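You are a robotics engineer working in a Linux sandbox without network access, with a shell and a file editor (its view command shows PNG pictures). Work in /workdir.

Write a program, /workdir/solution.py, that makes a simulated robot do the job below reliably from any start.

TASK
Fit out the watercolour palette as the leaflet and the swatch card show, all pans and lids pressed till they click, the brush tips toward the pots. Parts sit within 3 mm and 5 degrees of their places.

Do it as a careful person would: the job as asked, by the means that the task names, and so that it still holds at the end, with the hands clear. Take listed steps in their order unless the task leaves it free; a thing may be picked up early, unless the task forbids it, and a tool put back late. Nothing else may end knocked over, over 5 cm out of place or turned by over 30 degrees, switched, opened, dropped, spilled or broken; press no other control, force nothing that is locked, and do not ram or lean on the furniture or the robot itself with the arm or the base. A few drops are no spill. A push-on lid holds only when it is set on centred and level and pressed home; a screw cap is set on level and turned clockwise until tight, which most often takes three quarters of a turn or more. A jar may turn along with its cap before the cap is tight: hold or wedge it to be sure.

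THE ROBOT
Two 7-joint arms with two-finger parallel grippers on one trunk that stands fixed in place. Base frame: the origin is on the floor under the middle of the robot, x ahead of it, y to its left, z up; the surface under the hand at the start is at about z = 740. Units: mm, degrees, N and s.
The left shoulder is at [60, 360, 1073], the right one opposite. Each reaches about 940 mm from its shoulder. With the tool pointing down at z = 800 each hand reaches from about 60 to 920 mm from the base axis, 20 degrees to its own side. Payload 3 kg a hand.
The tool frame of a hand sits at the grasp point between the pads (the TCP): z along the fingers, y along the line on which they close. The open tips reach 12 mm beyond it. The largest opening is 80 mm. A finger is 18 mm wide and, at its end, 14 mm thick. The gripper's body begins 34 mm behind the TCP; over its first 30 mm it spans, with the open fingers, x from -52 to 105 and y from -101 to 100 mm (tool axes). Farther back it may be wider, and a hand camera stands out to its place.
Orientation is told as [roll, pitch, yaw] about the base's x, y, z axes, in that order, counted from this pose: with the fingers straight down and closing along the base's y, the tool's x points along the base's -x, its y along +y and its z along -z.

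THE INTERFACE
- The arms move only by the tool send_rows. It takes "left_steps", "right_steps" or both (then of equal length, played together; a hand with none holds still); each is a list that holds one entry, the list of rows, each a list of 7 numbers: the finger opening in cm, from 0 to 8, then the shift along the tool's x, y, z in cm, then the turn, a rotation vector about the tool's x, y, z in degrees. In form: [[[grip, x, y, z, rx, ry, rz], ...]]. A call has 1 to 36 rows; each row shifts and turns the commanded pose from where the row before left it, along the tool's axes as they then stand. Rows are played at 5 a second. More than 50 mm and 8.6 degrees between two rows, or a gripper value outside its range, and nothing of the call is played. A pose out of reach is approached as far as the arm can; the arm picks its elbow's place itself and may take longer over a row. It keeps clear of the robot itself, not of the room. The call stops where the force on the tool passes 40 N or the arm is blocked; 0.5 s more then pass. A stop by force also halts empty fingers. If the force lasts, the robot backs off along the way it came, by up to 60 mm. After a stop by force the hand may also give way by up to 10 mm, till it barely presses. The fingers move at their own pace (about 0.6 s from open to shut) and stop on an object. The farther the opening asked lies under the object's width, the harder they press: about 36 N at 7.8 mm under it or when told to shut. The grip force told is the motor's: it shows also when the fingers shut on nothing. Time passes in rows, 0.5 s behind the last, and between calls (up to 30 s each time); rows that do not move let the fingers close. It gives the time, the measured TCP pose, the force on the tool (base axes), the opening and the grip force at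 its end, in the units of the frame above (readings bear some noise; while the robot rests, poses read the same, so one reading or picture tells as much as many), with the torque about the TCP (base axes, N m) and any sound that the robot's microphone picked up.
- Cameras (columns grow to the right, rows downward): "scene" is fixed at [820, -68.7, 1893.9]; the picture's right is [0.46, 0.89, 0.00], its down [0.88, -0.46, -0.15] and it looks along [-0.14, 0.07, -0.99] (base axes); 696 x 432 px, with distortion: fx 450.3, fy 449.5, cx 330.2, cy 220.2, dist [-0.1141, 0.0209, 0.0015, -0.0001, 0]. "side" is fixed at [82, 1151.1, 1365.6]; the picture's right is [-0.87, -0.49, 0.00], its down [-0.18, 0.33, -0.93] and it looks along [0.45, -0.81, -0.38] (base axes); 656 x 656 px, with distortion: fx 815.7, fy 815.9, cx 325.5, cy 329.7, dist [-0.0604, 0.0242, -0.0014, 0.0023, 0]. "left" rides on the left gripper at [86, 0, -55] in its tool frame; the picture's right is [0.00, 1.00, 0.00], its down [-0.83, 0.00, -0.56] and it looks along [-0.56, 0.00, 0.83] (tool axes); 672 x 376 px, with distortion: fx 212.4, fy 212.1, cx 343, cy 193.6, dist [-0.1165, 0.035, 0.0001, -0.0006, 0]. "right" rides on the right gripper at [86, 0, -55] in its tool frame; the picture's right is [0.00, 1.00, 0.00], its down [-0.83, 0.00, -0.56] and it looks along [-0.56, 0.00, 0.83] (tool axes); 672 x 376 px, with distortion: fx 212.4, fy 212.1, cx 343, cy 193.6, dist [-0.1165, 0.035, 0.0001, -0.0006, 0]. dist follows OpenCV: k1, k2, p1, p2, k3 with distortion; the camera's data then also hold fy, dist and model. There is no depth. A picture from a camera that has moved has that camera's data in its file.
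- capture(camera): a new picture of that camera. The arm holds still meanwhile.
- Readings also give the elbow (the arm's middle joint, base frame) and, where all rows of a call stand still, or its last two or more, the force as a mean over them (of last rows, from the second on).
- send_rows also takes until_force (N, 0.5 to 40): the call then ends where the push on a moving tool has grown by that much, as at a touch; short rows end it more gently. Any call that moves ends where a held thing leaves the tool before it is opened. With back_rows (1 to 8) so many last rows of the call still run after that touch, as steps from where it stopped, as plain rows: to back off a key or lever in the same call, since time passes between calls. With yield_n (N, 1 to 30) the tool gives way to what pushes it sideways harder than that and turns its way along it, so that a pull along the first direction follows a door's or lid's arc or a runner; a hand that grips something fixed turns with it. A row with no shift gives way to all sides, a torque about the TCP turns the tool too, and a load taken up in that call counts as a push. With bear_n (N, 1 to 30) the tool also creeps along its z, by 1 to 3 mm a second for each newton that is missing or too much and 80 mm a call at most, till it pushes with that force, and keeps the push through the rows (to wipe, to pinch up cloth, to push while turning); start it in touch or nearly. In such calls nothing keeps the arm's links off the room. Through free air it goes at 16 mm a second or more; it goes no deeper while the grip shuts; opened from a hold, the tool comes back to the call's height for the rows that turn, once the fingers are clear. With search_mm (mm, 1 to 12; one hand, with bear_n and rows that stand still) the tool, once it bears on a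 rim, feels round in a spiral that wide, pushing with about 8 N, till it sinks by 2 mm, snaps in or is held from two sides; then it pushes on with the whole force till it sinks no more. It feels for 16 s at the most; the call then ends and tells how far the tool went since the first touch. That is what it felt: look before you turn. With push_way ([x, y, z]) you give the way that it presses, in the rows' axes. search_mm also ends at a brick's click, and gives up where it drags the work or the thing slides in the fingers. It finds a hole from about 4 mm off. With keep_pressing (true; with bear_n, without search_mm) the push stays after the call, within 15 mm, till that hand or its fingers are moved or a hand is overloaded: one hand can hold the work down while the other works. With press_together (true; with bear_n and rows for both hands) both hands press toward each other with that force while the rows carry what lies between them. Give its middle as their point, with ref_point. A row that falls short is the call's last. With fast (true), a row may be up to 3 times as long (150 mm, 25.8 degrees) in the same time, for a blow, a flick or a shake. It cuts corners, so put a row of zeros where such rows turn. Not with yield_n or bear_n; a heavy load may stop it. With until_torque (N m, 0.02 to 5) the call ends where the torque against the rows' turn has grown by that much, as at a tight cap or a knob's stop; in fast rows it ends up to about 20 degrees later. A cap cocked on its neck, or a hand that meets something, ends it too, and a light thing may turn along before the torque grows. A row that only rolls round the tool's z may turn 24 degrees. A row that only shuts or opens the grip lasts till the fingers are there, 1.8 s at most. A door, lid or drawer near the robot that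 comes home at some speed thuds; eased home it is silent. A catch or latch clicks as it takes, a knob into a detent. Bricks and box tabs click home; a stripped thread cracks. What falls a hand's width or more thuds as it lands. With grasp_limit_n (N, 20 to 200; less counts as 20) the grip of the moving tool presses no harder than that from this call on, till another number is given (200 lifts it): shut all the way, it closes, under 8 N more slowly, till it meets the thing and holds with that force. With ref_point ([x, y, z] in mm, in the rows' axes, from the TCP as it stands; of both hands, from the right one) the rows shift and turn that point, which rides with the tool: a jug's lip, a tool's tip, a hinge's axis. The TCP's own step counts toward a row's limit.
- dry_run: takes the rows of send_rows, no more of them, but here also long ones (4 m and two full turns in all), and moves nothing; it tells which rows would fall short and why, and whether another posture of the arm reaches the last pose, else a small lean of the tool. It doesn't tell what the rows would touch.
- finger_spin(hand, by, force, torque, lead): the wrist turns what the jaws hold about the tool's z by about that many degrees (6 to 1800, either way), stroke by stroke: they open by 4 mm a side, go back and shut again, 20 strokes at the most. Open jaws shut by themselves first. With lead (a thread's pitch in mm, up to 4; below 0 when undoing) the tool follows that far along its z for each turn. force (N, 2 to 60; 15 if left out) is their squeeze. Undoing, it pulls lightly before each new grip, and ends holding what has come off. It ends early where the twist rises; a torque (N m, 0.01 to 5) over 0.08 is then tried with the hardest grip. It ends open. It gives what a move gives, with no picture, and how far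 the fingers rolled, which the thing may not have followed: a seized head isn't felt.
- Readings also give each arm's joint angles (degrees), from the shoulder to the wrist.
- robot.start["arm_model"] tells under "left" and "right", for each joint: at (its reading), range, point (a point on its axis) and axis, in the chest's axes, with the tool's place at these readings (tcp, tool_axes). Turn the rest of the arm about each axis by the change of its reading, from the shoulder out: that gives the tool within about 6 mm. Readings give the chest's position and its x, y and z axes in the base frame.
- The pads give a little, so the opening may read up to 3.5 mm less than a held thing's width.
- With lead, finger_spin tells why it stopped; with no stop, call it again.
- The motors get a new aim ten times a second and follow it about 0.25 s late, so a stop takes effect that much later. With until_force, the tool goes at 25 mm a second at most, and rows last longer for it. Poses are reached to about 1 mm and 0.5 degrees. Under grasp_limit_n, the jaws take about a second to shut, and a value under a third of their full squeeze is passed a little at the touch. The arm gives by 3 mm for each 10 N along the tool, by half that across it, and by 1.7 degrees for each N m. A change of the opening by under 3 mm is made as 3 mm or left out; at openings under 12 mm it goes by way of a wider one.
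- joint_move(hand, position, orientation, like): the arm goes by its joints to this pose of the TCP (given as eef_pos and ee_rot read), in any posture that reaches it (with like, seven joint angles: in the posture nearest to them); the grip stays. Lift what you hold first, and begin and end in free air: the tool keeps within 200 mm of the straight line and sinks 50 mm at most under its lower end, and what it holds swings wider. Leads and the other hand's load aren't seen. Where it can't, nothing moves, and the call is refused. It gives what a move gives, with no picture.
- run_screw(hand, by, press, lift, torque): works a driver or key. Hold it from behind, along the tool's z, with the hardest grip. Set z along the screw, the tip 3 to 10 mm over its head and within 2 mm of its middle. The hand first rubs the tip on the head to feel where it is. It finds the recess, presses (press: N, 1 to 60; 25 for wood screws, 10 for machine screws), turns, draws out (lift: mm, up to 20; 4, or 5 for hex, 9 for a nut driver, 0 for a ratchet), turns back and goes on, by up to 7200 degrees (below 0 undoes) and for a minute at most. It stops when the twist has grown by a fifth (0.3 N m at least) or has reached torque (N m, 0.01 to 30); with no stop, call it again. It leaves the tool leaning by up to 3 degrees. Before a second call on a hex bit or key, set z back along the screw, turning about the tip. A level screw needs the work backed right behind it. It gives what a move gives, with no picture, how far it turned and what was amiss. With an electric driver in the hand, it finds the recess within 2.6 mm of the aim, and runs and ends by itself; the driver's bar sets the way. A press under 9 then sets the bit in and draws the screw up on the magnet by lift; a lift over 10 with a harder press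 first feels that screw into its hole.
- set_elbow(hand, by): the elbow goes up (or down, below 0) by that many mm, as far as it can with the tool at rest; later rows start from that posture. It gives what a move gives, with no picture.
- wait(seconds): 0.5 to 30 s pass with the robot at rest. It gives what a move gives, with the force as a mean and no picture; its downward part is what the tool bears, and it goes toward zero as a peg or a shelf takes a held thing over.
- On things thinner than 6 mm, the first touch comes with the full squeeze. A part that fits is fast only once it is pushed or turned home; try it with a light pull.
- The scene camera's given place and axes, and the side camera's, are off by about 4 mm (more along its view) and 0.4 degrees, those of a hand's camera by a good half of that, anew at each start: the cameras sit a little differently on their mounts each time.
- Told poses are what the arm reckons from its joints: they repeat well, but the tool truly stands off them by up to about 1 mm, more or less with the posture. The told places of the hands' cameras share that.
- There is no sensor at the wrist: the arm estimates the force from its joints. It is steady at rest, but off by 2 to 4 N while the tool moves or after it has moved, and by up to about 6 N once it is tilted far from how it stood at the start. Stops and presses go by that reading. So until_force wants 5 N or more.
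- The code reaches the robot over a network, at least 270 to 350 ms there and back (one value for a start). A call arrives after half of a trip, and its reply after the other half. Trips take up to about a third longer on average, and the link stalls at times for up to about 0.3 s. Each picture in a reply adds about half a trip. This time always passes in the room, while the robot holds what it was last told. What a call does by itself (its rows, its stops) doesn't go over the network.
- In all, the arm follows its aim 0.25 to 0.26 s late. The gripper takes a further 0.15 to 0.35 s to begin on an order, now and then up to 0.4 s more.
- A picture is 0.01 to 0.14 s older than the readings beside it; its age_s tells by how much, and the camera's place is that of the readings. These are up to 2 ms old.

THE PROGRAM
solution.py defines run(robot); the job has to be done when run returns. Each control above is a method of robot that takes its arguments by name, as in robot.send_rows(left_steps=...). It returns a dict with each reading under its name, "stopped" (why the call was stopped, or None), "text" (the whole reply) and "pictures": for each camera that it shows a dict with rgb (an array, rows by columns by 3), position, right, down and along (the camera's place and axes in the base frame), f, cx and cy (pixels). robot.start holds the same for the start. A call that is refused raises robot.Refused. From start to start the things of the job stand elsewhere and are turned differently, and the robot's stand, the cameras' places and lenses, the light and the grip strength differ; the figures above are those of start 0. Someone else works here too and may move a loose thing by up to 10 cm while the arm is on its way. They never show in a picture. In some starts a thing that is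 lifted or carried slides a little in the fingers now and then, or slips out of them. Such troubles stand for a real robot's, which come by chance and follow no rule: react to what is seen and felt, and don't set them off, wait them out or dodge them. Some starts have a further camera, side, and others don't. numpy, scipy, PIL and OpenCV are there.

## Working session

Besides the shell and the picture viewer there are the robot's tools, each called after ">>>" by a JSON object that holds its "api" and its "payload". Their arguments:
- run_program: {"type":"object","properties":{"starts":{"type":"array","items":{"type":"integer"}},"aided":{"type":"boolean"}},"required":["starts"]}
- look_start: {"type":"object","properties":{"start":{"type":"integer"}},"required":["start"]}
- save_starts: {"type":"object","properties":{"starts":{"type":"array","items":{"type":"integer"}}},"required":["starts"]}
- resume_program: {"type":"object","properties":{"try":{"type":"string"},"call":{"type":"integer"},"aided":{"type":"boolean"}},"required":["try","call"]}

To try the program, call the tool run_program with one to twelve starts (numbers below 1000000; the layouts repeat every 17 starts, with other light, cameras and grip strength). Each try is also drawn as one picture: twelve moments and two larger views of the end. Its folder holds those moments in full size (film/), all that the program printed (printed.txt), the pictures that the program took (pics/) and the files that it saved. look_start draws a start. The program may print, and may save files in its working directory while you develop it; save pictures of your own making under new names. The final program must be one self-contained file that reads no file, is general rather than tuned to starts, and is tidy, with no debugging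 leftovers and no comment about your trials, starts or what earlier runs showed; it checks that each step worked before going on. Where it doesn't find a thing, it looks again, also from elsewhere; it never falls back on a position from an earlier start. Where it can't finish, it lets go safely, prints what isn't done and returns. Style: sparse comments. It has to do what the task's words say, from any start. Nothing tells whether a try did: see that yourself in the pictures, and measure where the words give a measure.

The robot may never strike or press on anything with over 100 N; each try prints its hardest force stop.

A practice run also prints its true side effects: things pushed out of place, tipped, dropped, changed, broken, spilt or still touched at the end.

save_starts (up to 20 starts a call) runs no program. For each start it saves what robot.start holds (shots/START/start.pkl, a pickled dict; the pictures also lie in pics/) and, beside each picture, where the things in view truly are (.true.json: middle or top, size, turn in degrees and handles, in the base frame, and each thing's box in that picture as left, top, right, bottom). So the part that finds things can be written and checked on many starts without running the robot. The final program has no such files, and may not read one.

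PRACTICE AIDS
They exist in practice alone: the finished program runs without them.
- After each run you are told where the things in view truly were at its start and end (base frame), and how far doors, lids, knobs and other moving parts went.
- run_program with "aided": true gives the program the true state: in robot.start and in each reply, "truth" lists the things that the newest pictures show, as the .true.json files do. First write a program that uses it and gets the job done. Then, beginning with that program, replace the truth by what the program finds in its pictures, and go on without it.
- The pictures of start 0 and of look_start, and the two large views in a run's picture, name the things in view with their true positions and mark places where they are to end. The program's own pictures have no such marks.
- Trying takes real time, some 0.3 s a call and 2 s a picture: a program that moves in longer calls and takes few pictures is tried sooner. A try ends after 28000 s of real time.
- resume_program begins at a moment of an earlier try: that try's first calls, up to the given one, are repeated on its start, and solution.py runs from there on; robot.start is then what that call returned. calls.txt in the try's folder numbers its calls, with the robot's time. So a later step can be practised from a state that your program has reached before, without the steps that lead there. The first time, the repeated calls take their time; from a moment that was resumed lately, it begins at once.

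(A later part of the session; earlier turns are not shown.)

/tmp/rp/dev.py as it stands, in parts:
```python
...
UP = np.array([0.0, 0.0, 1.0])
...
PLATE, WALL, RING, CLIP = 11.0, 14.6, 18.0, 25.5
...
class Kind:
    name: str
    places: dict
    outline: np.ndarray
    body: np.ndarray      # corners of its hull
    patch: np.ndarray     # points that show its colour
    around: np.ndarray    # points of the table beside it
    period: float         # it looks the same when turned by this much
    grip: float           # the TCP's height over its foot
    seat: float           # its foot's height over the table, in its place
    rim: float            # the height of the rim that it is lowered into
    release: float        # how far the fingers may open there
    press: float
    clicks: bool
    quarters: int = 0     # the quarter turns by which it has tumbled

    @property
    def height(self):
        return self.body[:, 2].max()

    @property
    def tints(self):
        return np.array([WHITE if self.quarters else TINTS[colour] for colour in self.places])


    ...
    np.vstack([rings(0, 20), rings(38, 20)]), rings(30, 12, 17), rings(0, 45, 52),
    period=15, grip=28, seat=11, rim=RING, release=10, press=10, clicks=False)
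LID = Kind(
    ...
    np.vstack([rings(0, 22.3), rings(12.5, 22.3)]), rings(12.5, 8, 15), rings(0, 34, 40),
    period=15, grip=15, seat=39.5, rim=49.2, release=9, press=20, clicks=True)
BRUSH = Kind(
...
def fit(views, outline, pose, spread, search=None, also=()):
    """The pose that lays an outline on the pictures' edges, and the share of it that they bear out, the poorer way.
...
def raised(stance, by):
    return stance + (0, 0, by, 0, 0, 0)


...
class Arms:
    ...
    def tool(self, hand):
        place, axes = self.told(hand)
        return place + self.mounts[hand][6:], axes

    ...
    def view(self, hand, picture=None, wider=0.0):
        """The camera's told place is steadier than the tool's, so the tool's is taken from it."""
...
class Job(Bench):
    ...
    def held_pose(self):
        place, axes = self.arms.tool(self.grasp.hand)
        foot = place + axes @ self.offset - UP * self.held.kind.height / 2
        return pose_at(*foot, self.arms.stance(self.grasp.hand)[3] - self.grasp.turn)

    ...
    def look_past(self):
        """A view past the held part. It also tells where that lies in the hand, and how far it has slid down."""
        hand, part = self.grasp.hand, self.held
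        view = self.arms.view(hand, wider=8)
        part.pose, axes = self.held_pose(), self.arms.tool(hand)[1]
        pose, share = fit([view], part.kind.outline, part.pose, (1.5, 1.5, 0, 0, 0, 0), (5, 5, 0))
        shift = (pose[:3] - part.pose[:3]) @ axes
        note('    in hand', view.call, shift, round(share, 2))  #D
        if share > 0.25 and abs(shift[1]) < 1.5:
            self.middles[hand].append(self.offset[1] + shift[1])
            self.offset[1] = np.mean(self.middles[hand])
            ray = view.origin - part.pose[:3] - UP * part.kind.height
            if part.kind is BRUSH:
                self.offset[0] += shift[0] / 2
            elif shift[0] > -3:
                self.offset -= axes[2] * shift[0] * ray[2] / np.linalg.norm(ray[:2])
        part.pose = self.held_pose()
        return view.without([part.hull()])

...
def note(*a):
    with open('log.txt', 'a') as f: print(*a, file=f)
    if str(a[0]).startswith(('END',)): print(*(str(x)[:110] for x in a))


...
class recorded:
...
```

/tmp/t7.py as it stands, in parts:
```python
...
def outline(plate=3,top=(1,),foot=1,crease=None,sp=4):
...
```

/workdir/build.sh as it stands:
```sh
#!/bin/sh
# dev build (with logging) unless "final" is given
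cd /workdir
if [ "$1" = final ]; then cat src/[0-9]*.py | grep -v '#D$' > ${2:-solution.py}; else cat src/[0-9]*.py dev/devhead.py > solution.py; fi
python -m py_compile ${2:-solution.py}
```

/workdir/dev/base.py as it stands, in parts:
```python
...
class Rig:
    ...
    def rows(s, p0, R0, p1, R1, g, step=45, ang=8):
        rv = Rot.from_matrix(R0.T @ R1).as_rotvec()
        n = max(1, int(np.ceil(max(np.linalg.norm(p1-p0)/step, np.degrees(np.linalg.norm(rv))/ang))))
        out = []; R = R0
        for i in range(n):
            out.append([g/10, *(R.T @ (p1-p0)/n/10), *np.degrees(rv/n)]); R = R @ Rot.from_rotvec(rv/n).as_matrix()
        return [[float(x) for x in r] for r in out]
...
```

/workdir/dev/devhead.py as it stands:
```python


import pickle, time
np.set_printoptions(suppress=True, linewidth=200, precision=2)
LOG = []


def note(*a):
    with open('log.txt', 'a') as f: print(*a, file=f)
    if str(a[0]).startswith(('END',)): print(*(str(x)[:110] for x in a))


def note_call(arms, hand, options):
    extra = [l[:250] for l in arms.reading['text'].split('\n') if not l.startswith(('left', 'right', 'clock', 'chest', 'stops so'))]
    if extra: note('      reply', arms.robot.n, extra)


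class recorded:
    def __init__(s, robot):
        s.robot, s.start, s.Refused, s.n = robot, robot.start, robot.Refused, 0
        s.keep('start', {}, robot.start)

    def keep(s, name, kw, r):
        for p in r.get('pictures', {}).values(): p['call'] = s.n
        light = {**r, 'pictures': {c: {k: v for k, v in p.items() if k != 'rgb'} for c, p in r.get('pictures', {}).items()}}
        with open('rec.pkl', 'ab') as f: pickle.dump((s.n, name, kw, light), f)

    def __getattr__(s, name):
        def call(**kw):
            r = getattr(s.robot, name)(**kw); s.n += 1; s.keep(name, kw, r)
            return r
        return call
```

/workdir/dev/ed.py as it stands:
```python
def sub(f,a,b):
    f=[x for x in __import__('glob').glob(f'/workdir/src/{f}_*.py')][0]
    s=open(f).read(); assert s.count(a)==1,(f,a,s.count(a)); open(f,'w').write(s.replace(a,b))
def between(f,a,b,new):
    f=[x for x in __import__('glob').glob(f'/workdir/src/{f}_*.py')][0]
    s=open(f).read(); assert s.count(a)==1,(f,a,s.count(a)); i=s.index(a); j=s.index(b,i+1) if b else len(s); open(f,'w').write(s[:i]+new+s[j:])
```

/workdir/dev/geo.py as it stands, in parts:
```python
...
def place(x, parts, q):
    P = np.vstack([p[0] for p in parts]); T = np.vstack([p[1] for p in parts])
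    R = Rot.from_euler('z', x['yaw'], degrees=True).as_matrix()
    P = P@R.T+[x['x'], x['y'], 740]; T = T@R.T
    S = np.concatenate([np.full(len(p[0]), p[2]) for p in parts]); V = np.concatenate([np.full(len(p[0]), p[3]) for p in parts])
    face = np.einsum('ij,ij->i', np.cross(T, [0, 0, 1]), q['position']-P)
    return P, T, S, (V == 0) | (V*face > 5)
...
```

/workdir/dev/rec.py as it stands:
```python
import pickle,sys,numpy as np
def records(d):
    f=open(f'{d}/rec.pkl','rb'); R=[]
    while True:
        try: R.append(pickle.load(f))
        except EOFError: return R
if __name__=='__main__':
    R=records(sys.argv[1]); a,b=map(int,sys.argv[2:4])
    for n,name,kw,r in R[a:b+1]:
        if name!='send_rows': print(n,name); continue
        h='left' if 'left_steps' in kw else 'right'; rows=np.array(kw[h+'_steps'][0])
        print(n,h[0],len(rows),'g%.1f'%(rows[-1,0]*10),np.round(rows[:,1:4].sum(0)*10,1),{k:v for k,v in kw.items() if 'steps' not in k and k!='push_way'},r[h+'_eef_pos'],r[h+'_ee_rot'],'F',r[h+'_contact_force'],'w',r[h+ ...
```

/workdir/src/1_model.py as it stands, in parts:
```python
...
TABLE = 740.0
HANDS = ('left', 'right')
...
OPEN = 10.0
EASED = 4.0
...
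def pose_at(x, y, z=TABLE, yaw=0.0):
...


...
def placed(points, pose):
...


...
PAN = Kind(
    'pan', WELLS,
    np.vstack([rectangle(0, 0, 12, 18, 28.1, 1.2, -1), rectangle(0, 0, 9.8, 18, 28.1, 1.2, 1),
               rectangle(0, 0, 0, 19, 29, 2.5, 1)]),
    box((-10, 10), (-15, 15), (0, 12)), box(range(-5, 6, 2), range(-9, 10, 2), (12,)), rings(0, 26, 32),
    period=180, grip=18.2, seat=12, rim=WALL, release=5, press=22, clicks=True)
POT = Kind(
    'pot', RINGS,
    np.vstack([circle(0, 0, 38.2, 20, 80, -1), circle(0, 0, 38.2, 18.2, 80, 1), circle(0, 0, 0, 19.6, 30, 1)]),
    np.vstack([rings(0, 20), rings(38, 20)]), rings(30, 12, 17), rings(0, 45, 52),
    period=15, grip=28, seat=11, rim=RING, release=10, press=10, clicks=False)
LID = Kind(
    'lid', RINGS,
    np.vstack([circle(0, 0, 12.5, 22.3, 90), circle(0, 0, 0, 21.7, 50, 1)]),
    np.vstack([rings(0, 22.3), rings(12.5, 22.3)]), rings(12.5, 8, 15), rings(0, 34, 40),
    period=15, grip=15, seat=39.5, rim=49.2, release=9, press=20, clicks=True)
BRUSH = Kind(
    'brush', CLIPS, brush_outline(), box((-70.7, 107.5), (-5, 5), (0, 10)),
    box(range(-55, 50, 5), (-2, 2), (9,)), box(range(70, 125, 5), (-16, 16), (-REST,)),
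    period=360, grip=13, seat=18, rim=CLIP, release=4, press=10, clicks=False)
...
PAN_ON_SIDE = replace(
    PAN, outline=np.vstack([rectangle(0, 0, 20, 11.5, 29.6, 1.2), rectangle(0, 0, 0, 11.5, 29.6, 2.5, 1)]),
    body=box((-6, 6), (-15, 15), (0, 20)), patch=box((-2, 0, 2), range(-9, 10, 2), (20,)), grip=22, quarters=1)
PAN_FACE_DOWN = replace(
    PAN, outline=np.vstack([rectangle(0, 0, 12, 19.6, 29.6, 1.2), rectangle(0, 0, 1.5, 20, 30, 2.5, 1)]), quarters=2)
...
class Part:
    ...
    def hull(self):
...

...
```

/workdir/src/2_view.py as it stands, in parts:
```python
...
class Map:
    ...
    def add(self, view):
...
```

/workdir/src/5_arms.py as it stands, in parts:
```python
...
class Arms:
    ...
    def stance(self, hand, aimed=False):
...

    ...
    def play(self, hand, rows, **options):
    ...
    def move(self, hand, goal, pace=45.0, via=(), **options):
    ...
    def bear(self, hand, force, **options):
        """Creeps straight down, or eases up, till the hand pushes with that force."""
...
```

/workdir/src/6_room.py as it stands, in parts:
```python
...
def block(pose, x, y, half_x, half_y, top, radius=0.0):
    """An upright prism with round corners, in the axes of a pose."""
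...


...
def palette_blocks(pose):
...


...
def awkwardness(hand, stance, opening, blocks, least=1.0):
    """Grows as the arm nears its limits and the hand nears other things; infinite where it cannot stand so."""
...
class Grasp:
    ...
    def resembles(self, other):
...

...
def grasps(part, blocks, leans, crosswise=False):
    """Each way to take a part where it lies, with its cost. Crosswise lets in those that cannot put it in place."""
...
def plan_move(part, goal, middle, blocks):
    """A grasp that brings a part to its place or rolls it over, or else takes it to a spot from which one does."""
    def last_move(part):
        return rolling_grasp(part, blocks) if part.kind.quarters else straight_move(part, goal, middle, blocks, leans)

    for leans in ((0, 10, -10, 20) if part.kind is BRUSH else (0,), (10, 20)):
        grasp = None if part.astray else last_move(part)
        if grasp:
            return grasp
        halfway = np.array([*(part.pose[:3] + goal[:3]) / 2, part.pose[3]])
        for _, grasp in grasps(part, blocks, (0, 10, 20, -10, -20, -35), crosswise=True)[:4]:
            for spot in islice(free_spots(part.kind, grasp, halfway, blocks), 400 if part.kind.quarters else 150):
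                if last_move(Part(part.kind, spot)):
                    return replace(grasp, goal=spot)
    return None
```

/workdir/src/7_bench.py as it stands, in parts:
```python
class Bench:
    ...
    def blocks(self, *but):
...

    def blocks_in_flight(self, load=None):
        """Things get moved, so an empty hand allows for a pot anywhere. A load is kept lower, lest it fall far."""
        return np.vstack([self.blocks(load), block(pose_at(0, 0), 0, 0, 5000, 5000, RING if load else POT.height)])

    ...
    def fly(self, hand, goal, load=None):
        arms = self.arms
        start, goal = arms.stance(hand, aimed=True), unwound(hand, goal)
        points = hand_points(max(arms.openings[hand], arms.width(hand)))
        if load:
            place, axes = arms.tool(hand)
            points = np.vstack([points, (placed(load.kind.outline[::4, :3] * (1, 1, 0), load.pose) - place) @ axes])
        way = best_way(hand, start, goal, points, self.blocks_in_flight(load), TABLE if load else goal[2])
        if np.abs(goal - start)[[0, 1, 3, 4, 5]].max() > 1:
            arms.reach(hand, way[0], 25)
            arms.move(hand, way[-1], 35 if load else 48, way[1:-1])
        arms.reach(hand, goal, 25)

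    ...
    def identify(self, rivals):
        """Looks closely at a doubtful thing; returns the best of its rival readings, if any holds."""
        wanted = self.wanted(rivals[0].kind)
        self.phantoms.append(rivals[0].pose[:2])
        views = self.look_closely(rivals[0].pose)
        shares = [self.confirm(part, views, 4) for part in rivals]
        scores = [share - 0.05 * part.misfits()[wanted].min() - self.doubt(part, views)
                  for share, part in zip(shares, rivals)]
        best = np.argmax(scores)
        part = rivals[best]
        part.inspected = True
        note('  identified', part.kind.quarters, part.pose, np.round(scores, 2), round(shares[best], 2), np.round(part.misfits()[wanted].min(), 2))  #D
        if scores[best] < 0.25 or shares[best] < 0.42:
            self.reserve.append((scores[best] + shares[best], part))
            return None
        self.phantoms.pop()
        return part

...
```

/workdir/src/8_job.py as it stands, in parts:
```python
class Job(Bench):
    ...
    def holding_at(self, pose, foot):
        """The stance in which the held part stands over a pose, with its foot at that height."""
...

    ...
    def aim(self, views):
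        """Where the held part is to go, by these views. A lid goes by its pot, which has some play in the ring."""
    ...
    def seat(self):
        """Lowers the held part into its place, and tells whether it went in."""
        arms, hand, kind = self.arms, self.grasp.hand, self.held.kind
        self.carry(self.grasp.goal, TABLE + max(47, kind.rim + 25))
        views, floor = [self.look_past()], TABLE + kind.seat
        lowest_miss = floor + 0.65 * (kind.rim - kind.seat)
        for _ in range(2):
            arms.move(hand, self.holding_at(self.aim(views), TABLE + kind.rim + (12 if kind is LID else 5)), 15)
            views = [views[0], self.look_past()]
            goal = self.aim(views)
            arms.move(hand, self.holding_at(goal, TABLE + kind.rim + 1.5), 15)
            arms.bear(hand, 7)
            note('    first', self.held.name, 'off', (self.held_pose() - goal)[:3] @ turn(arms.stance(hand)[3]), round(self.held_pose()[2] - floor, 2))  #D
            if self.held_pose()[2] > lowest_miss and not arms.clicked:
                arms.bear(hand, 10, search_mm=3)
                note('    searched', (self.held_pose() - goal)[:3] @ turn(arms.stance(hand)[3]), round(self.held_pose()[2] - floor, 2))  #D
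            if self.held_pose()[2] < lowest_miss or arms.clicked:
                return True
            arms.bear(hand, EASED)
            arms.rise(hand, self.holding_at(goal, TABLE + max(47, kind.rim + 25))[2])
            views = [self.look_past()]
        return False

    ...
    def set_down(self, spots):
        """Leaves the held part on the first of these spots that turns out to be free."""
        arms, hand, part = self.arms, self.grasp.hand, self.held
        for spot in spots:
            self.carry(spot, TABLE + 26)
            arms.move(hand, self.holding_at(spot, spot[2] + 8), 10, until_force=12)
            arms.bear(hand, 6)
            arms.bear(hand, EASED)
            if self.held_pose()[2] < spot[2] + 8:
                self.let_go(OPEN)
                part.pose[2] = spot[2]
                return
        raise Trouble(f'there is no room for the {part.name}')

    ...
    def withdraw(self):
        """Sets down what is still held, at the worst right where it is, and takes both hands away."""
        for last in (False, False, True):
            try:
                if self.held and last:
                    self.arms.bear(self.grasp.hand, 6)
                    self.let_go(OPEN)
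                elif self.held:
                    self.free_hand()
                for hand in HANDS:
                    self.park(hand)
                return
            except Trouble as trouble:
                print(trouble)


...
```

```bash
cd /workdir && cat > /tmp/e3.py <<'E'
exec(open('/workdir/dev/ed.py').read())
sub(1,"    clicks: bool\n","    clicks: bool\n    slide: int = 0        # how far it can slide down in the fingers and still be held\n")
sub(1,"rim=RING, release=10, press=10, clicks=False)","rim=RING, release=10, press=10, clicks=False, slide=18)")
sub(1,"rim=49.2, release=9, press=20, clicks=True)","rim=49.2, release=9, press=20, clicks=True, slide=6)")
between(8,"        part.pose, axes = self.held_pose(), self.arms.tool(hand)[1]","            self.middles[hand].append",'''        expected, axes = self.held_pose(), self.arms.tool(hand)[1]
        fits = {slid: fit([view], part.kind.outline, raised(expected, -slid), (1.5, 1.5, 0, 0, 0, 0), (5, 5, 0))
                for slid in range(0, part.kind.slide + 1, 6)}
        slid = max(fits, key=lambda slid: fits[slid][1] - 0.1 * (slid > 0))
        pose, share = fits[slid]
        shift = (pose - raised(expected, -slid))[:3] @ axes
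        note('    in hand', view.call, shift, round(share, 2))  #D
        if len(fits) > 1: note('    SLID' if slid else '      slid', slid, np.round([f[1] for f in fits.values()], 2))  #D
        if share > 0.25 and abs(shift[1]) < 1.5:
''')
sub(8,"""            ray = view.origin - part.pose[:3] - UP * part.kind.height
""","""            self.offset -= axes[2] * slid
            ray = view.origin - expected[:3] - UP * (part.kind.height - slid)
""")
E
python /tmp/e3.py && ./build.sh && cat > dev/rlog.sh <<'E'
#!/bin/sh
# replays runs against the dev build, keeping its log in /tmp/rp/NAME/log.txt
export OMP_NUM_THREADS=1 OPENBLAS_NUM_THREADS=1
cd /workdir; mkdir -p /tmp/rp; cat src/[0-9]*.py dev/devhead.py | sed 's/^    robot = recorded(robot)  #D$//' > /tmp/rp/dev.py
echo "$@" | xargs -n1 -P2 sh -c 'n=$(basename $0); rm -rf /tmp/rp/$n; mkdir -p /tmp/rp/$n; cd /tmp/rp/$n; python /workdir/dev/replay.py /tmp/rp/dev.py /workdir/$0' 2>&1 | grep -E '^/workdir|Error|line [0-9]' | cut -c10-130
E
chmod +x dev/rlog.sh; dev/rlog.sh runs/021_start36 runs/021_start34 runs/021_start37 runs/021_start38 runs/021_start39 runs/020_start30; grep -hi -B1 ' slid' /tmp/rp/021_start36/log.txt; cat /tmp/rp/0*/log.txt | grep -i ' slid' | awk '{$1="";print}' | tr '\n' ';'
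```

```text
runs/021_start34 same: 435 of 435 calls 42 s
runs/021_start36 same: 764 of 764 calls 68 s
runs/021_start37 same: 460 of 460 calls 48 s
runs/021_start38 same: 537 of 537 calls 49 s
runs/021_start39 same: 484 of 484 calls 50 s
runs/020_start30 same: 496 of 496 calls 69 s
    in hand 383 [-1.72  0.44 -0.  ] 0.71
      slid 0 [0.71 0.25 0.19 0.24]
--
    in hand 386 [-0.21  0.34  0.  ] 0.79
      slid 0 [0.79 0.38 0.22 0.32]
--
    in hand 388 [0.21 0.51 0.  ] 0.83
      slid 0 [0.83 0.39 0.26 0.26]
--
    in hand 408 [-0.65  0.76 -0.  ] 0.82
      slid 0 [0.82 0.25 0.17 0.2 ]
--
    in hand 411 [-5.75 -0.12 -0.  ] 0.22
      slid 0 [0.22 0.2  0.29 0.3 ]
 0 [0.68 0.21 0.18 0.15]; 0 [0.69 0.2 0.11 0.19]; 0 [0.58 0.23 0.19 0.2 ]; 0 [0.75 0.21 0.09 0.2 ]; 0 [0.74 0.35 0.1 0.25]; 0 [0.69 0.26 0.18 0.21]; 0 [0.64 0.37]; 0 [0.72 0.32]; 0 [0.66 0.28]; 0 [0.6 0.24]; 0 [0.53 0.2 ]; 0 [0.54 0.26]; 0 [0.64 0.27 0.23 0.27]; 0 [0.65 0.26 0.23 0.29]; 0 [0.64 0.29 0.32 0.25]; 0 [0.72 0.3 0.24 0.3 ]; 0 [0.61 0.43 0.25 0.4 ]; 0 [0.71 0.41 0.3 0.33]; 0 [0.54 0.33]; 0 [0.71 0.27]; 0 [0.64 0.26]; 0 [0.73 0.31]; 0 [0.6 0.28]; 0 [0.56 0.26]; 0 [0.71 0.25 0.19 0.24]; 0 [0.79 0.38 0.22 0.32]; 0 [0.83 0.39 0.26 0.26]; 0 [0.82 0.25 0.17 0.2 ]; 0 [0.22 0.2 0.29 0.3 ]; 0 [0.69 0.34 0.08 0.12]; 0 [0.75 0.17 0.17 0.15]; 0 [0.64 0.22 0.2 0.11]; 0 [0.59 0.18 0.14 0.21]; 0 [0.56 0.38 0.13 0.24]; 0 [0.6 0.27 0.2 0.22]; 0 [0.5 0.27]; 0 [0.54 0.31]; 0 [0.54 0.21]; 0 [0.61 0.35]; 0 [0.63 0.27]; 0 [0.66 0.26]; 0 [0.57 0.26 0.19 0.17]; 0 [0.78 0.43 0.26 0.33]; 0 [0.77 0.24 0.23 0.3 ]; 0 [0.7 0.16 0.12 0.21]; 0 [0.76 0.31 0.25 0.26]; 0 [0.76 0.24 0.16 0.25]; 0 [0.63 0.25]; 0 [0.57 0.36]; 0 [0.68 0.39]; 0 [0.58 0.29]; 0 [0.69 0.33]; 0 [0.71 0.31]; 0 [0.79 0.29 0.24 0.24]; 0 [0.77 0.24 0.18 0.24]; 0 [0.78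 0.32 0.29 0.25]; 0 [0.66 0.39 0.18 0.18]; 0 [0.68 0.37 0.22 0.22]; 0 [0.76 0.39 0.17 0.26]; 0 [0.55 0.27]; 0 [0.51 0.28]; 0 [0.6 0.23]; 0 [0.59 0.36]; 0 [0.57 0.25]; 0 [0.54 0.26];
```

```bash
cd /workdir && cat > /tmp/e4.py <<'E'
exec(open('/workdir/dev/ed.py').read())
between(8,"        expected, axes = self.held_pose()","            self.middles[hand].append",'''        part.pose, axes = self.held_pose(), self.arms.tool(hand)[1]
        pose, share = fit([view], part.kind.outline, part.pose, (1.5, 1.5, 0, 0, 0, 0), (5, 5, 0))
        shift = (pose[:3] - part.pose[:3]) @ axes
        note('    in hand', view.call, shift, round(share, 2))  #D
        if share > 0.25 and abs(shift[1]) < 1.5:
''')
sub(8,"""            self.offset -= axes[2] * slid
            ray = view.origin - expected[:3] - UP * (part.kind.height - slid)
""","""            ray = view.origin - part.pose[:3] - UP * part.kind.height
""")
sub(1,"clicks=True, slide=6)","clicks=True, slide=4)")
# clearance
sub(7,"""        return np.vstack([self.blocks(load), block(pose_at(0, 0), 0, 0, 5000, 5000, RING if load else POT.height)])""",
"""        anywhere = RING - load.kind.slide if load else POT.height
        return np.vstack([self.blocks(load), block(pose_at(0, 0), 0, 0, 5000, 5000, anywhere)])""")
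sub(7,"""            points = np.vstack([points, (placed(load.kind.outline[::4, :3] * (1, 1, 0), load.pose) - place) @ axes])""",
"""            underside = placed(load.kind.outline[::4, :3] * (1, 1, 0), raised(load.pose, -load.kind.slide))
            points = np.vstack([points, (underside - place) @ axes])""")
# set down by touch
sub(8,"""            arms.move(hand, self.holding_at(spot, spot[2] + 8), 10, until_force=12)
            arms.bear(hand, 6)
            arms.bear(hand, EASED)
            if self.held_pose()[2] < spot[2] + 8:""","""            arms.bear(hand, 6)
            arms.bear(hand, EASED)
            note('    set down', spot[:4], self.held_pose()[:4])  #D
            if self.held_pose()[2] < spot[2] + 8 + part.kind.slide:""")
sub(8,"""            arms.move(hand, self.holding_at(self.aim(views), TABLE + kind.rim + (12 if kind is LID else 5)), 15)
""","""            near = TABLE + kind.rim + (12 if kind is LID else 5)
            arms.move(hand, self.holding_at(self.aim(views), near), 15, until_force=15)
""")
sub(8,"TABLE + kind.rim + 1.5), 15)","TABLE + kind.rim + 1.5), 15, until_force=15)")
# identify
sub(7,"        best = np.argmax(scores)\n","        best = np.argmax(np.add(scores, shares))\n")
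E
python /tmp/e4.py; sed -n '/^class Grasp/,/^def rolling_stance/p' src/6_room.py; sed -n '/    def bear/,$p' src/5_arms.py; grep -h -B1 -A1 '      bear 6' runs/021_start35/log.txt | head -6 | cut -c1-150
```

```text
class Grasp:
    hand: str
    turn: float       # the tool's yaw less the part's
    lean: float
    roll: float       # only for a brush, which may turn about its axis on the way
    width: float
    gap: float = OPEN          # how much wider the fingers open for it
    higher: float = 0.0
    goal: np.ndarray = None    # the pose that it is carried to

    def resembles(self, other):
        alike = (self.hand, self.lean, self.roll) == (other.hand, other.lean, other.roll)
        return alike and abs(wrap(self.turn - other.turn)) < 40

    def stance(self, kind, pose):
        axes = tool_axes(pose[3] + self.turn, self.lean, self.roll)
        touch = (max(kind.grip - kind.height, -10) + 12.7) / 2
        height = max(pose[2] + kind.grip + self.higher, TABLE + 14.4) + 9 * abs(axes[2, 0]) - 12.7 * (1 + axes[2, 2])
        return np.array([*(pose[:2] - touch * axes[:2, 2]), height, pose[3] + self.turn, self.lean, self.roll])


def grasps(part, blocks, leans, crosswise=False):
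    """Each way to take a part where it lies, with its cost. Crosswise lets in those that cannot put it in place."""
    kind, found = part.kind, []
    turns = range(0, 360, 15 if kind in (POT, LID) else 90 if crosswise and kind.period == 180 else 180)
    cramped = product((OPEN, 5), (0, 3)) if part.astray else [(OPEN, 0)]
    rolls = (0, 8, -8, 16, -16) if kind is BRUSH else (0,)
    for hand, turned, lean, roll, (gap, higher) in product(HANDS, turns, leans, rolls, cramped):
        width = 2 * kind.body[:, 0 if kind.period == 180 and turned % 180 else 1].max()
        grasp = Grasp(hand, turned, lean, roll, width, gap, higher)
        cost = awkwardness(hand, grasp.stance(kind, part.pose), grasp.width + gap, blocks)
        if cost < np.inf and not any(grasp.resembles(other) for other in part.barred):
            found.append((cost + (abs(lean) + abs(roll)) / 3 + OPEN - gap + 2 * higher, grasp))
    return sorted(found, key=lambda f: f[0])


def rolling_stance(pose, turned, lean, height):
    def bear(self, hand, force, **options):
        """Creeps straight down, or eases up, till the hand pushes with that force."""
        way = [float(c) for c in -self.told(hand)[1][2]]
        self.play(hand, np.zeros((8, 6)), bear_n=force, push_way=way, **(options or {'yield_n': 2}))
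        self.aims[hand] = self.told(hand)
        note('      bear', force, options, self.stance(hand), self.reading[f'{hand}_contact_force'], self.clicked)  #D
      move left [ 669.72  209.75  766.39 -139.01    0.      0.  ] miss [ 0.11  0.63 -0.  ] [-0.2   0.1  -0.01]
      bear 6 {} [ 670.03  209.88  758.29 -139.1    -0.      0.2 ] [-0.3, -0.1, 6.2] False
      bear 4.0 {} [ 670.23  209.68  758.29 -139.1    -0.      0.2 ] [0.5, -0.4, 3.8] False
--
      move left [638.93 210.65 770.61 -31.18  10.     0.  ] miss [ 0.42 -0.15  0.22] [0.02 0.   0.12]
      bear 6 {} [639.65 210.59 765.53 -31.3   10.1    0.1 ] [2.0, -1.1, 5.7] False
```

```bash
cd /workdir && cat > /tmp/b.py <<'E'
import sys,glob,numpy as np
sys.path.insert(0,'/workdir/dev')
from rec import records
out=[]
for d in glob.glob('runs/02[01]_*'):
    R=[r for r in records(d) if r[1] in('send_rows','start')]
    for a,b in zip(R,R[1:]):
        kw=b[2]
        if 'bear_n' in kw and 'search_mm' not in kw:
            h='left' if 'left_steps' in kw else 'right'
            out.append((a[3][h+'_eef_pos'][2]-b[3][h+'_eef_pos'][2], b[3]['clock']-a[3]['clock'], kw['bear_n'], b[3][h+'_contact_force'][2],b[0]-a[0]))
o=np.array(sorted(out)); np.set_printoptions(suppress=True,precision=1); print(o[-14:]); print(o[::60])
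E
python /tmp/b.py
```

```text
[[ 9.3  2.4  7.   3.6  1. ]
 [ 9.3  2.4  7.   3.7  1. ]
 [ 9.3  2.5  7.   5.8  1. ]
 [ 9.3  2.5  7.   6.7  1. ]
 [ 9.4  2.4  7.   7.6  1. ]
 [ 9.4  2.4  7.   7.2  1. ]
 [ 9.4  2.5  7.   6.7  1. ]
 [ 9.4  2.4  7.   8.5  1. ]
 [ 9.4  2.4  7.   3.5  1. ]
 [ 9.5  2.4  7.   6.3  1. ]
 [ 9.7  2.4  7.   8.   1. ]
 [ 9.7  2.6  7.   8.4  1. ]
 [ 9.8  2.4  7.   7.4  1. ]
 [11.4  2.5  7.   5.4  1. ]]
[[-0.6  2.5  4.   4.   1. ]
 [ 0.   2.4  4.   4.5  1. ]
 [ 0.   2.5  4.   3.3  1. ]
 [ 0.   2.5 10.   9.   1. ]
 [ 0.9  2.5 22.  19.6  1. ]
 [ 1.3  2.4 22.  22.4  1. ]
 [ 2.3  2.4  7.   6.7  1. ]
 [ 3.5  2.5  7.   6.   1. ]
 [ 4.7  2.5  7.   7.   1. ]
 [ 8.7  2.5  7.   7.2  1. ]]
```

```bash
cd /workdir && cat > /tmp/e5.py <<'E'
exec(open('/workdir/dev/ed.py').read())
sub(5,"    def bear(self, hand, force, **options):","    def bear(self, hand, force, rows=8, **options):")
sub(5,"self.play(hand, np.zeros((8, 6)), bear_n","self.play(hand, np.zeros((rows, 6)), bear_n")
sub(8,"            arms.bear(hand, 6)\n","            arms.bear(hand, 6, rows=16)\n")
sub(8,"self.arms.bear(self.grasp.hand, 6)","self.arms.bear(self.grasp.hand, 6, rows=30)")
sub(6,"    higher: float = 0.0\n","    higher: float = 0.0\n    aside: float = 0.0         # along the tool's x, for a part that lies against something\n")
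sub(6,"        alike = (self.hand, self.lean, self.roll) == (other.hand, other.lean, other.roll)",
 "        alike = (self.hand, self.lean, self.roll, self.aside) == (other.hand, other.lean, other.roll, other.aside)")
sub(6,"        return np.array([*(pose[:2] - touch * axes[:2, 2]), height, pose[3] + self.turn, self.lean, self.roll])",
 "        place = pose[:2] - touch * axes[:2, 2] + self.aside * axes[:2, 0]\n        return np.array([*place, height, pose[3] + self.turn, self.lean, self.roll])")
between(6,"def grasps(","def rolling_stance",'''def grasps(part, blocks, leans, anyhow=False):
    """Each way to take a part where it lies, with its cost. Anyhow lets in those that cannot put it in its place."""
    kind, found = part.kind, []
    oblong = anyhow and kind.period == 180
    turns = range(0, 360, 15 if kind in (POT, LID) else 90 if oblong else 180)
    rolls = (0, 8, -8, 16, -16) if kind is BRUSH else (0,)
    cramped = product((OPEN, 5), (0, 3), (0, 7, -7, 12, -12) if oblong else (0,)) if anyhow else [(OPEN, 0, 0)]
    for hand, turned, lean, roll, (gap, higher, aside) in product(HANDS, turns, leans, rolls, cramped):
        width = 2 * kind.body[:, 0 if oblong and turned % 180 else 1].max()
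        grasp = Grasp(hand, turned, lean, roll, width, gap, higher, aside)
        cost = awkwardness(hand, grasp.stance(kind, part.pose), grasp.width + gap, blocks)
        if cost < np.inf and not any(grasp.resembles(other) for other in part.barred):
            found.append((cost + (abs(lean) + abs(roll)) / 3 + OPEN - gap + 2 * higher + abs(aside), grasp))
    return sorted(found, key=lambda f: f[0])


''')
sub(6,"crosswise=True)[:4]","anyhow=True)[:4]")
E
python /tmp/e5.py; cat dev/plan.py | head -40
```

```text
exec(open('/workdir/dev/t.py').read())
T=pickle.load(open('dev/truth.pkl','rb')); S=pickle.load(open('dev/stands.pkl','rb'))
K={k.name:k for k in KINDS}
for n in range(17):
    pal=pose_at(*T[n]['palette'][:2],TABLE,T[n]['palette'][3]); parts={}
    for name,t in T[n].items():
        if name!='palette':
            c,k=name.split(); P=pose_at(*t[:2],TABLE,t[3] if k in('pan','brush') else 0)
            if k=="brush": P[:3]=placed((-17,0,13),P); P[2]=753
            parts[name]=Part(K[k],P,c)
    fixed=[block(pose_at(0,0),0,0,5000,5000,0)]+palette_blocks(pal)+sum((stand_blocks(S[n][k],*STANDS[k]) for k in STANDS),[])+sum((rest_blocks(p.pose) for p in parts.values() if p.kind is BRUSH),[])
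    out=[]; t0=time.time()
    for kind in KINDS:
        for c,(u,v) in kind.places.items():
            p=parts[f'{c} {kind.name}']; goal=pose_at(*placed((u,v,kind.seat),pal),pal[3])
            B=np.array(fixed+[part_block(q) for q in parts.values() if q is not p and not (kind is LID and q.name==c+' pot')])
            for step in range(3):
                g=plan_move(p,goal,pal[:3],B)
                if g is None: out.append(p.name+' NONE'); break
                final=g.goal[2]>TABLE+1
                if not final or g.lean or g.roll: out.append('%s %s t%d l%d r%d→%s'%(p.name,g.hand[0],g.turn,g.lean,g.roll,'home' if final else np.round(g.goal[:2]).astype(int)))
                p.pose=g.goal
                if final: break
    print(n,'%.0fs'%(time.time()-t0),'; '.join(out))
```

```bash
cd /workdir && cat > /tmp/h.py <<'E'
exec(open('/workdir/dev/t.py').read())
pal=pose_at(600,0,TABLE,-90); B=np.array([block(pose_at(0,0),0,0,5000,5000,0)]+palette_blocks(pal))
goal=pose_at(*placed((-116,52.5,12),pal),pal[3])
for kind in (PAN,PAN_ON_SIDE,PAN_FACE_DOWN):
  for gap in (-1.5,2,6):
    out=[]; t0=time.time()
    for th in range(0,91,10):
        p=Part(kind,pose_at(600,200,TABLE,th)); p.pose[1]-=p.hull()[:,1].min()-145-gap
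        g=plan_move(p,goal,pal[:3],B)
        out.append('NONE' if g is None else 'roll' if g.goal is None else 'home' if g.goal[2]>TABLE else 't%d/l%d/a%d/g%d'%(g.turn%180,g.lean,g.aside,g.gap))
    print(kind.quarters,gap,'%.0fs'%(time.time()-t0),*out)
E
python /tmp/h.py
```

```text
0 -1.5 2s t90/l0/a0/g10 t90/l0/a0/g10 t90/l0/a7/g10 t90/l0/a12/g10 t90/l0/a12/g5 t0/l-20/a-12/g10 t0/l-20/a-7/g10 t0/l0/a12/g10 t0/l0/a7/g10 t0/l0/a7/g10
0 2 2s t90/l0/a0/g10 t90/l0/a0/g10 t90/l0/a0/g10 t90/l0/a7/g10 t90/l0/a12/g10 t0/l-20/a-12/g10 t0/l0/a12/g10 t0/l0/a7/g10 t0/l0/a7/g10 home
0 6 2s t90/l0/a0/g10 t90/l0/a0/g10 t90/l0/a0/g10 t90/l0/a0/g10 t90/l0/a7/g10 t0/l0/a-12/g10 t0/l0/a7/g10 t0/l0/a7/g10 home home
1 -1.5 2s t90/l0/a0/g10 t90/l10/a0/g10 t90/l10/a0/g10 t90/l10/a0/g10 t90/l0/a0/g10 t90/l0/a0/g10 t0/l10/a0/g10 t0/l0/a0/g10 t0/l10/a0/g10 t0/l10/a0/g10
1 2 3s t90/l0/a0/g10 t90/l0/a0/g10 t90/l10/a0/g10 t90/l10/a0/g10 t90/l10/a0/g10 t90/l0/a0/g10 t0/l0/a0/g10 t0/l10/a0/g10 t0/l10/a0/g10 t0/l10/a0/g10
1 6 3s t90/l0/a0/g10 t90/l0/a0/g10 t90/l0/a0/g10 t90/l0/a0/g10 t90/l10/a0/g10 t90/l10/a0/g10 t0/l10/a0/g10 t0/l10/a0/g10 t0/l10/a0/g10 t0/l0/a0/g10
2 -1.5 3s t90/l0/a0/g10 t90/l0/a0/g10 t90/l0/a7/g10 t90/l0/a12/g10 t90/l0/a12/g5 t0/l-20/a-12/g10 t0/l-20/a-7/g10 t0/l0/a12/g10 t0/l0/a7/g10 t0/l0/a7/g10
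2 2 3s t90/l0/a0/g10 t90/l0/a0/g10 t90/l0/a0/g10 t90/l0/a7/g10 t90/l0/a12/g10 t0/l-20/a-12/g10 t0/l0/a12/g10 t0/l0/a7/g10 t0/l0/a7/g10 t0/l0/a0/g10
2 6 3s t90/l0/a0/g10 t90/l0/a0/g10 t90/l0/a0/g10 t90/l0/a0/g10 t90/l0/a7/g10 t0/l0/a-12/g10 t0/l0/a7/g10 t0/l0/a7/g10 t0/l0/a0/g10 t0/l0/a0/g10
```

```bash
cd /workdir && cat > /tmp/e6.py <<'E'
exec(open('/workdir/dev/ed.py').read())
between(6,"    cramped = product((OPEN, 5)","def rolling_stance",'''    for hand, turned, lean, roll in product(HANDS, turns, leans, rolls):
        length, width = 2 * kind.body.max(0)[[1, 0] if oblong and turned % 180 else [0, 1]]
        asides = length * np.array([0, 0.3, -0.3, 0.6, -0.6]) if oblong and not lean else (0,)
        for gap, higher, aside in product((OPEN, 5), (0, 3), asides) if anyhow else [(OPEN, 0, 0)]:
            grasp = Grasp(hand, turned, lean, roll, width, gap, higher, aside)
            cost = awkwardness(hand, grasp.stance(kind, part.pose), width + gap, blocks)
            if cost < np.inf and not any(grasp.resembles(other) for other in part.barred):
                found.append((cost + (abs(lean) + abs(roll)) / 3 + OPEN - gap + 2 * higher + abs(aside), grasp))
    return sorted(found, key=lambda f: f[0])


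''')
E
python /tmp/e6.py; python /tmp/h.py | head -3; python dev/plan.py | cut -c1-260
```

```text
0 -1.5 1s t90/l0/a0/g10 t90/l0/a0/g10 t90/l0/a9/g10 t90/l0/a9/g10 t90/l0/a18/g10 t90/l0/a18/g5 t0/l-35/a0/g10 t0/l0/a12/g10 t0/l0/a6/g10 t0/l0/a6/g10
0 2 1s t90/l0/a0/g10 t90/l0/a0/g10 t90/l0/a0/g10 t90/l0/a9/g10 t90/l0/a9/g10 t90/l0/a18/g10 t0/l0/a12/g10 t0/l0/a6/g10 t0/l0/a6/g10 home
0 6 1s t90/l0/a0/g10 t90/l0/a0/g10 t90/l0/a0/g10 t90/l0/a0/g10 t90/l0/a9/g10 t90/l0/a9/g10 t0/l0/a6/g10 t0/l0/a6/g10 home home
0 1s blue pot r t0 l10 r0→[ 730 -240]; red brush l t0 l0 r16→home
1 1s yellow pan r t90 l0 r0→[490 -60]; purple pan l t0 l-20 r0→[670 210]
2 1s red pan r t0 l0 r0→[ 580 -180]; purple pan l t180 l10 r0→[700 210]; blue pan r t180 l20 r0→[ 730 -210]; beige pan r t0 l-10 r0→[ 730 -210]
3 1s red pan r t0 l10 r0→[610  90]; green pot r t0 l10 r0→[ 730 -300]
4 1s yellow pan r t90 l0 r0→[ 610 -180]
5 1s pink pan l t90 l-20 r0→[ 730 -120]; beige pan r t90 l20 r0→[ 730 -150]; brown pan l t270 l20 r0→[730 150]; blue pot r t30 l20 r0→[ 580 -120]
6 1s orange pan l t0 l10 r0→[610 150]; blue pan r t180 l10 r0→[ 730 -210]; grey pan l t180 l-20 r0→[700 150]; black pan r t270 l10 r0→[ 730 -150]; blue pot r t0 l10 r0→[ 730 -210]
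7 0s red brush l t180 l-10 r-16→home
8 1s green pan l t90 l20 r0→[640   0]; grey pan l t90 l0 r0→[640  30]; red brush l t0 l0 r16→home
9 1s purple pan l t90 l0 r0→[700  60]; brown pan l t270 l20 r0→[640 240]; red brush l t0 l0 r16→home
10 1s beige pan r t270 l0 r0→[ 730 -240]; grey pan l t270 l10 r0→[700  30]; blue pot r t0 l20 r0→[ 670 -270]
11 1s red pan r t180 l20 r0→[550 -60]; blue pan r t90 l-10 r0→[ 730 -210]; grey pan l t180 l-20 r0→[610 210]
12 1s green pan r t90 l0 r0→[ 520 -150]
13 1s brown pan l t0 l10 r0→[700  90]; green lid r t45 l20 r0→[ 640 -150]
14 1s yellow pan r t270 l10 r0→[ 550 -180]; orange pan l t90 l0 r0→[550 210]
15 0s green pot r t0 l20 r0→[ 730 -300]; red brush l t0 l0 r16→home
16 1s yellow pan r t90 l0 r0→[700  90]; purple pan l t180 l10 r0→[730  90]
```

```bash
cd /workdir && ./build.sh && for d in runs/01[1-4]_* runs/01[89]_* runs/02*_*; do [ -f $d/log.txt ] && awk -v d=$(basename $d) '/^STEP/{k=$3; n[k]++} /^TROUBLE.*left the tool/{printf "%s:%s ", d, k}' $d/log.txt; done; echo; ls -d runs/01[1-4]_* runs/01[89]_* runs/02*_* | wc -l; cat dev/e8.py | head -50
```

```text
011_start0:lid 011_start5:lid 013_start5:pan 014_start19:pan 014_start19:pan 014_start19:pot 014_start19:pot 014_start20:pan 018_start26:pan 018_start26:pan 018_start29:pan 019_start26:pot 020_start31:pan 020_start31:pot 021_start35:pan 021_start35:pan 021_start35:pot 021_start36:pan 
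26

_seat, _survey, _play = Job.seat, Job.survey, Arms.play
ST = {}
def survey(job):
    _survey(job)
    rng = ST['rng'] = np.random.default_rng(int(job.palette[0] * 100))
    ST['plan'] = {c + ' pan' for c in rng.choice(COLOURS, NPANS, replace=False)} | {rng.choice(list(RINGS)) + ' pot', rng.choice(list(RINGS)) + ' lid', rng.choice(list(CLIPS)) + ' brush'}
    ST['job'] = job
def seat(job):
    ST['now'] = job.held.name in ST['plan']; ST['plan'].discard(job.held.name)
    try: _seat(job)
    finally: ST['now'] = False
def play(arms, hand, rows, **options):
    if ST.get('now') and len(rows) > 3:
        job = ST['job']; p, A = arms.aims[hand]; over = []; ps = []
        for i, r in enumerate(rows):
            p = p + A @ np.array(r[:3]) * 10; A = A @ rotation(r[3:]); ps.append(p)
            uv = (p - job.palette[:3]) @ turn(job.palette[3])
            if abs(uv[0]) < 150 and abs(uv[1]) < 97 and np.any(r): over.append(i)
        if over:
            k = max(int(ST['rng'].choice(over)) - 1, 0); w = min(job.grasp.width + 25, 80) / 10; ST['now'] = False
            steps = [[0 if i < k else w, *map(float, r)] for i, r in enumerate(rows[:k + 3])] + [[w, 0, 0, 0, 0, 0, 0]] * 2
            arms.reading = arms.robot.send_rows(**{hand + '_steps': [steps]})
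            arms.aims[hand] = arms.told(hand); arms.openings[hand] = w * 10
            arms.rise(hand, arms.stance(hand)[2] + (45 if job.held.kind is POT else 25))
            raise Trouble('injected %s at uv %s' % (job.held.name, (ps[min(k + 1, len(ps) - 1)] - job.palette[:3]) @ turn(job.palette[3])))
    return _play(arms, hand, rows, **options)
Job.seat, Job.survey, Arms.play = seat, survey, play
NPANS = 3
```

```bash
cd /workdir && cat > /tmp/i.py <<'E'
import re,sys,numpy as np,glob
def nums(s): return [float(x) for x in re.findall(r'-?\d+\.?\d*(?:e-?\d+)?', s)]
for d in ['runs/021_start35','runs/020_start31','runs/019_start30','runs/018_start26']:
    L=open(d+'/log.txt').read().split('\n'); rows=[]; conf=[]; clock=0
    for i,l in enumerate(L):
        if l.startswith('  seen'): conf=[]; seen=nums(l.split(']')[1])[0]
        if l.startswith('    confirm None'): conf.append((nums(l.split(']')[1])[:4],float(l.split()[-1])))
        if l.startswith('  identified') and l.count('[')==2:
            sc=nums(l.split('[')[2].split(']')[0])
            if len(sc)!=len(conf): continue
            v=[s+(c[1] if c[1]>=.3 else 0) for s,c in zip(sc,conf)]; k=int(np.argmax(v))
            rows.append((i,seen,round(v[k],2),sc[k],conf[k][1],np.round(conf[k][0]).astype(int).tolist()))
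    print(d,len(rows),np.histogram([r[2] for r in rows],[-9,0,.2,.4,.5,.6,.7,.8,1,9])[0])
    for r in rows:
        if .6<r[2]<1.05: print('  ',r)
E
python /tmp/i.py
```

```text
runs/021_start35 150 [52 52 15  4 12  6  4  2  3]
   (541, 1.19, 0.67, 0.08, 0.59, [637, 8, 750, 91])
   (596, 0.71, 0.86, 0.35, 0.51, [626, 153, 746, 58])
   (1091, 0.49, 0.72, 0.36, 0.36, [355, 317, 740, 71])
   (1281, 0.74, 0.64, 0.24, 0.4, [609, -14, 743, 70])
   (1302, 0.69, 0.77, 0.35, 0.42, [573, -9, 746, 96])
   (1344, 0.85, 0.74, 0.33, 0.41, [572, -2, 748, 71])
   (1806, 0.62, 0.79, 0.28, 0.51, [623, 150, 749, 57])
   (1843, 0.64, 0.67, 0.3, 0.37, [720, 351, 754, 140])
   (2118, 0.62, 0.62, 0.27, 0.35, [756, 222, 754, 148])
   (2489, 0.79, 0.68, 0.12, 0.56, [641, -21, 745, 89])
   (2503, 0.74, 0.64, 0.14, 0.5, [635, 8, 753, 90])
   (2590, 0.61, 0.82, 0.34, 0.48, [625, 153, 746, 59])
runs/020_start31 5 [2 0 0 0 0 0 1 0 2]
   (576, 1.23, 0.76, 0.21, 0.55, [506, 19, 754, 0])
runs/019_start30 55 [46  6  2  0  0  0  0  0  1]
runs/018_start26 65 [34  9  7  0  2  0  2  5  6]
   (244, 0.98, 0.88, 0.28, 0.6, [576, 121, 754, 97])
   (390, 1.06, 0.87, 0.23, 0.64, [576, 134, 755, 97])
   (480, 0.9, 0.9, 0.22, 0.68, [472, -383, 743, 90])
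   (691, 0.71, 0.76, 0.14, 0.62, [521, 345, 742, 55])
   (808, 0.53, 0.89, 0.28, 0.61, [737, -446, 742, 67])
   (831, 1.01, 0.76, 0.32, 0.44, [682, -301, 754, 121])
   (2026, 0.54, 0.85, 0.26, 0.59, [576, 141, 754, 97])
   (2085, 1.4, 1.04, 0.5, 0.54, [555, 244, 740, 7])
```

```bash
cd /workdir && cat > /tmp/e7.py <<'E'
exec(open('/workdir/dev/ed.py').read())
sub(7,"        if scores[best] < 0.25 or shares[best] < 0.42:","        if scores[best] < 0.2 or scores[best] + shares[best] < 0.72:")
E
python /tmp/e7.py; ./build.sh; grep -nE '^.{121,}$' src/*.py | grep -v '#D$'
```

```text
(no output)
```

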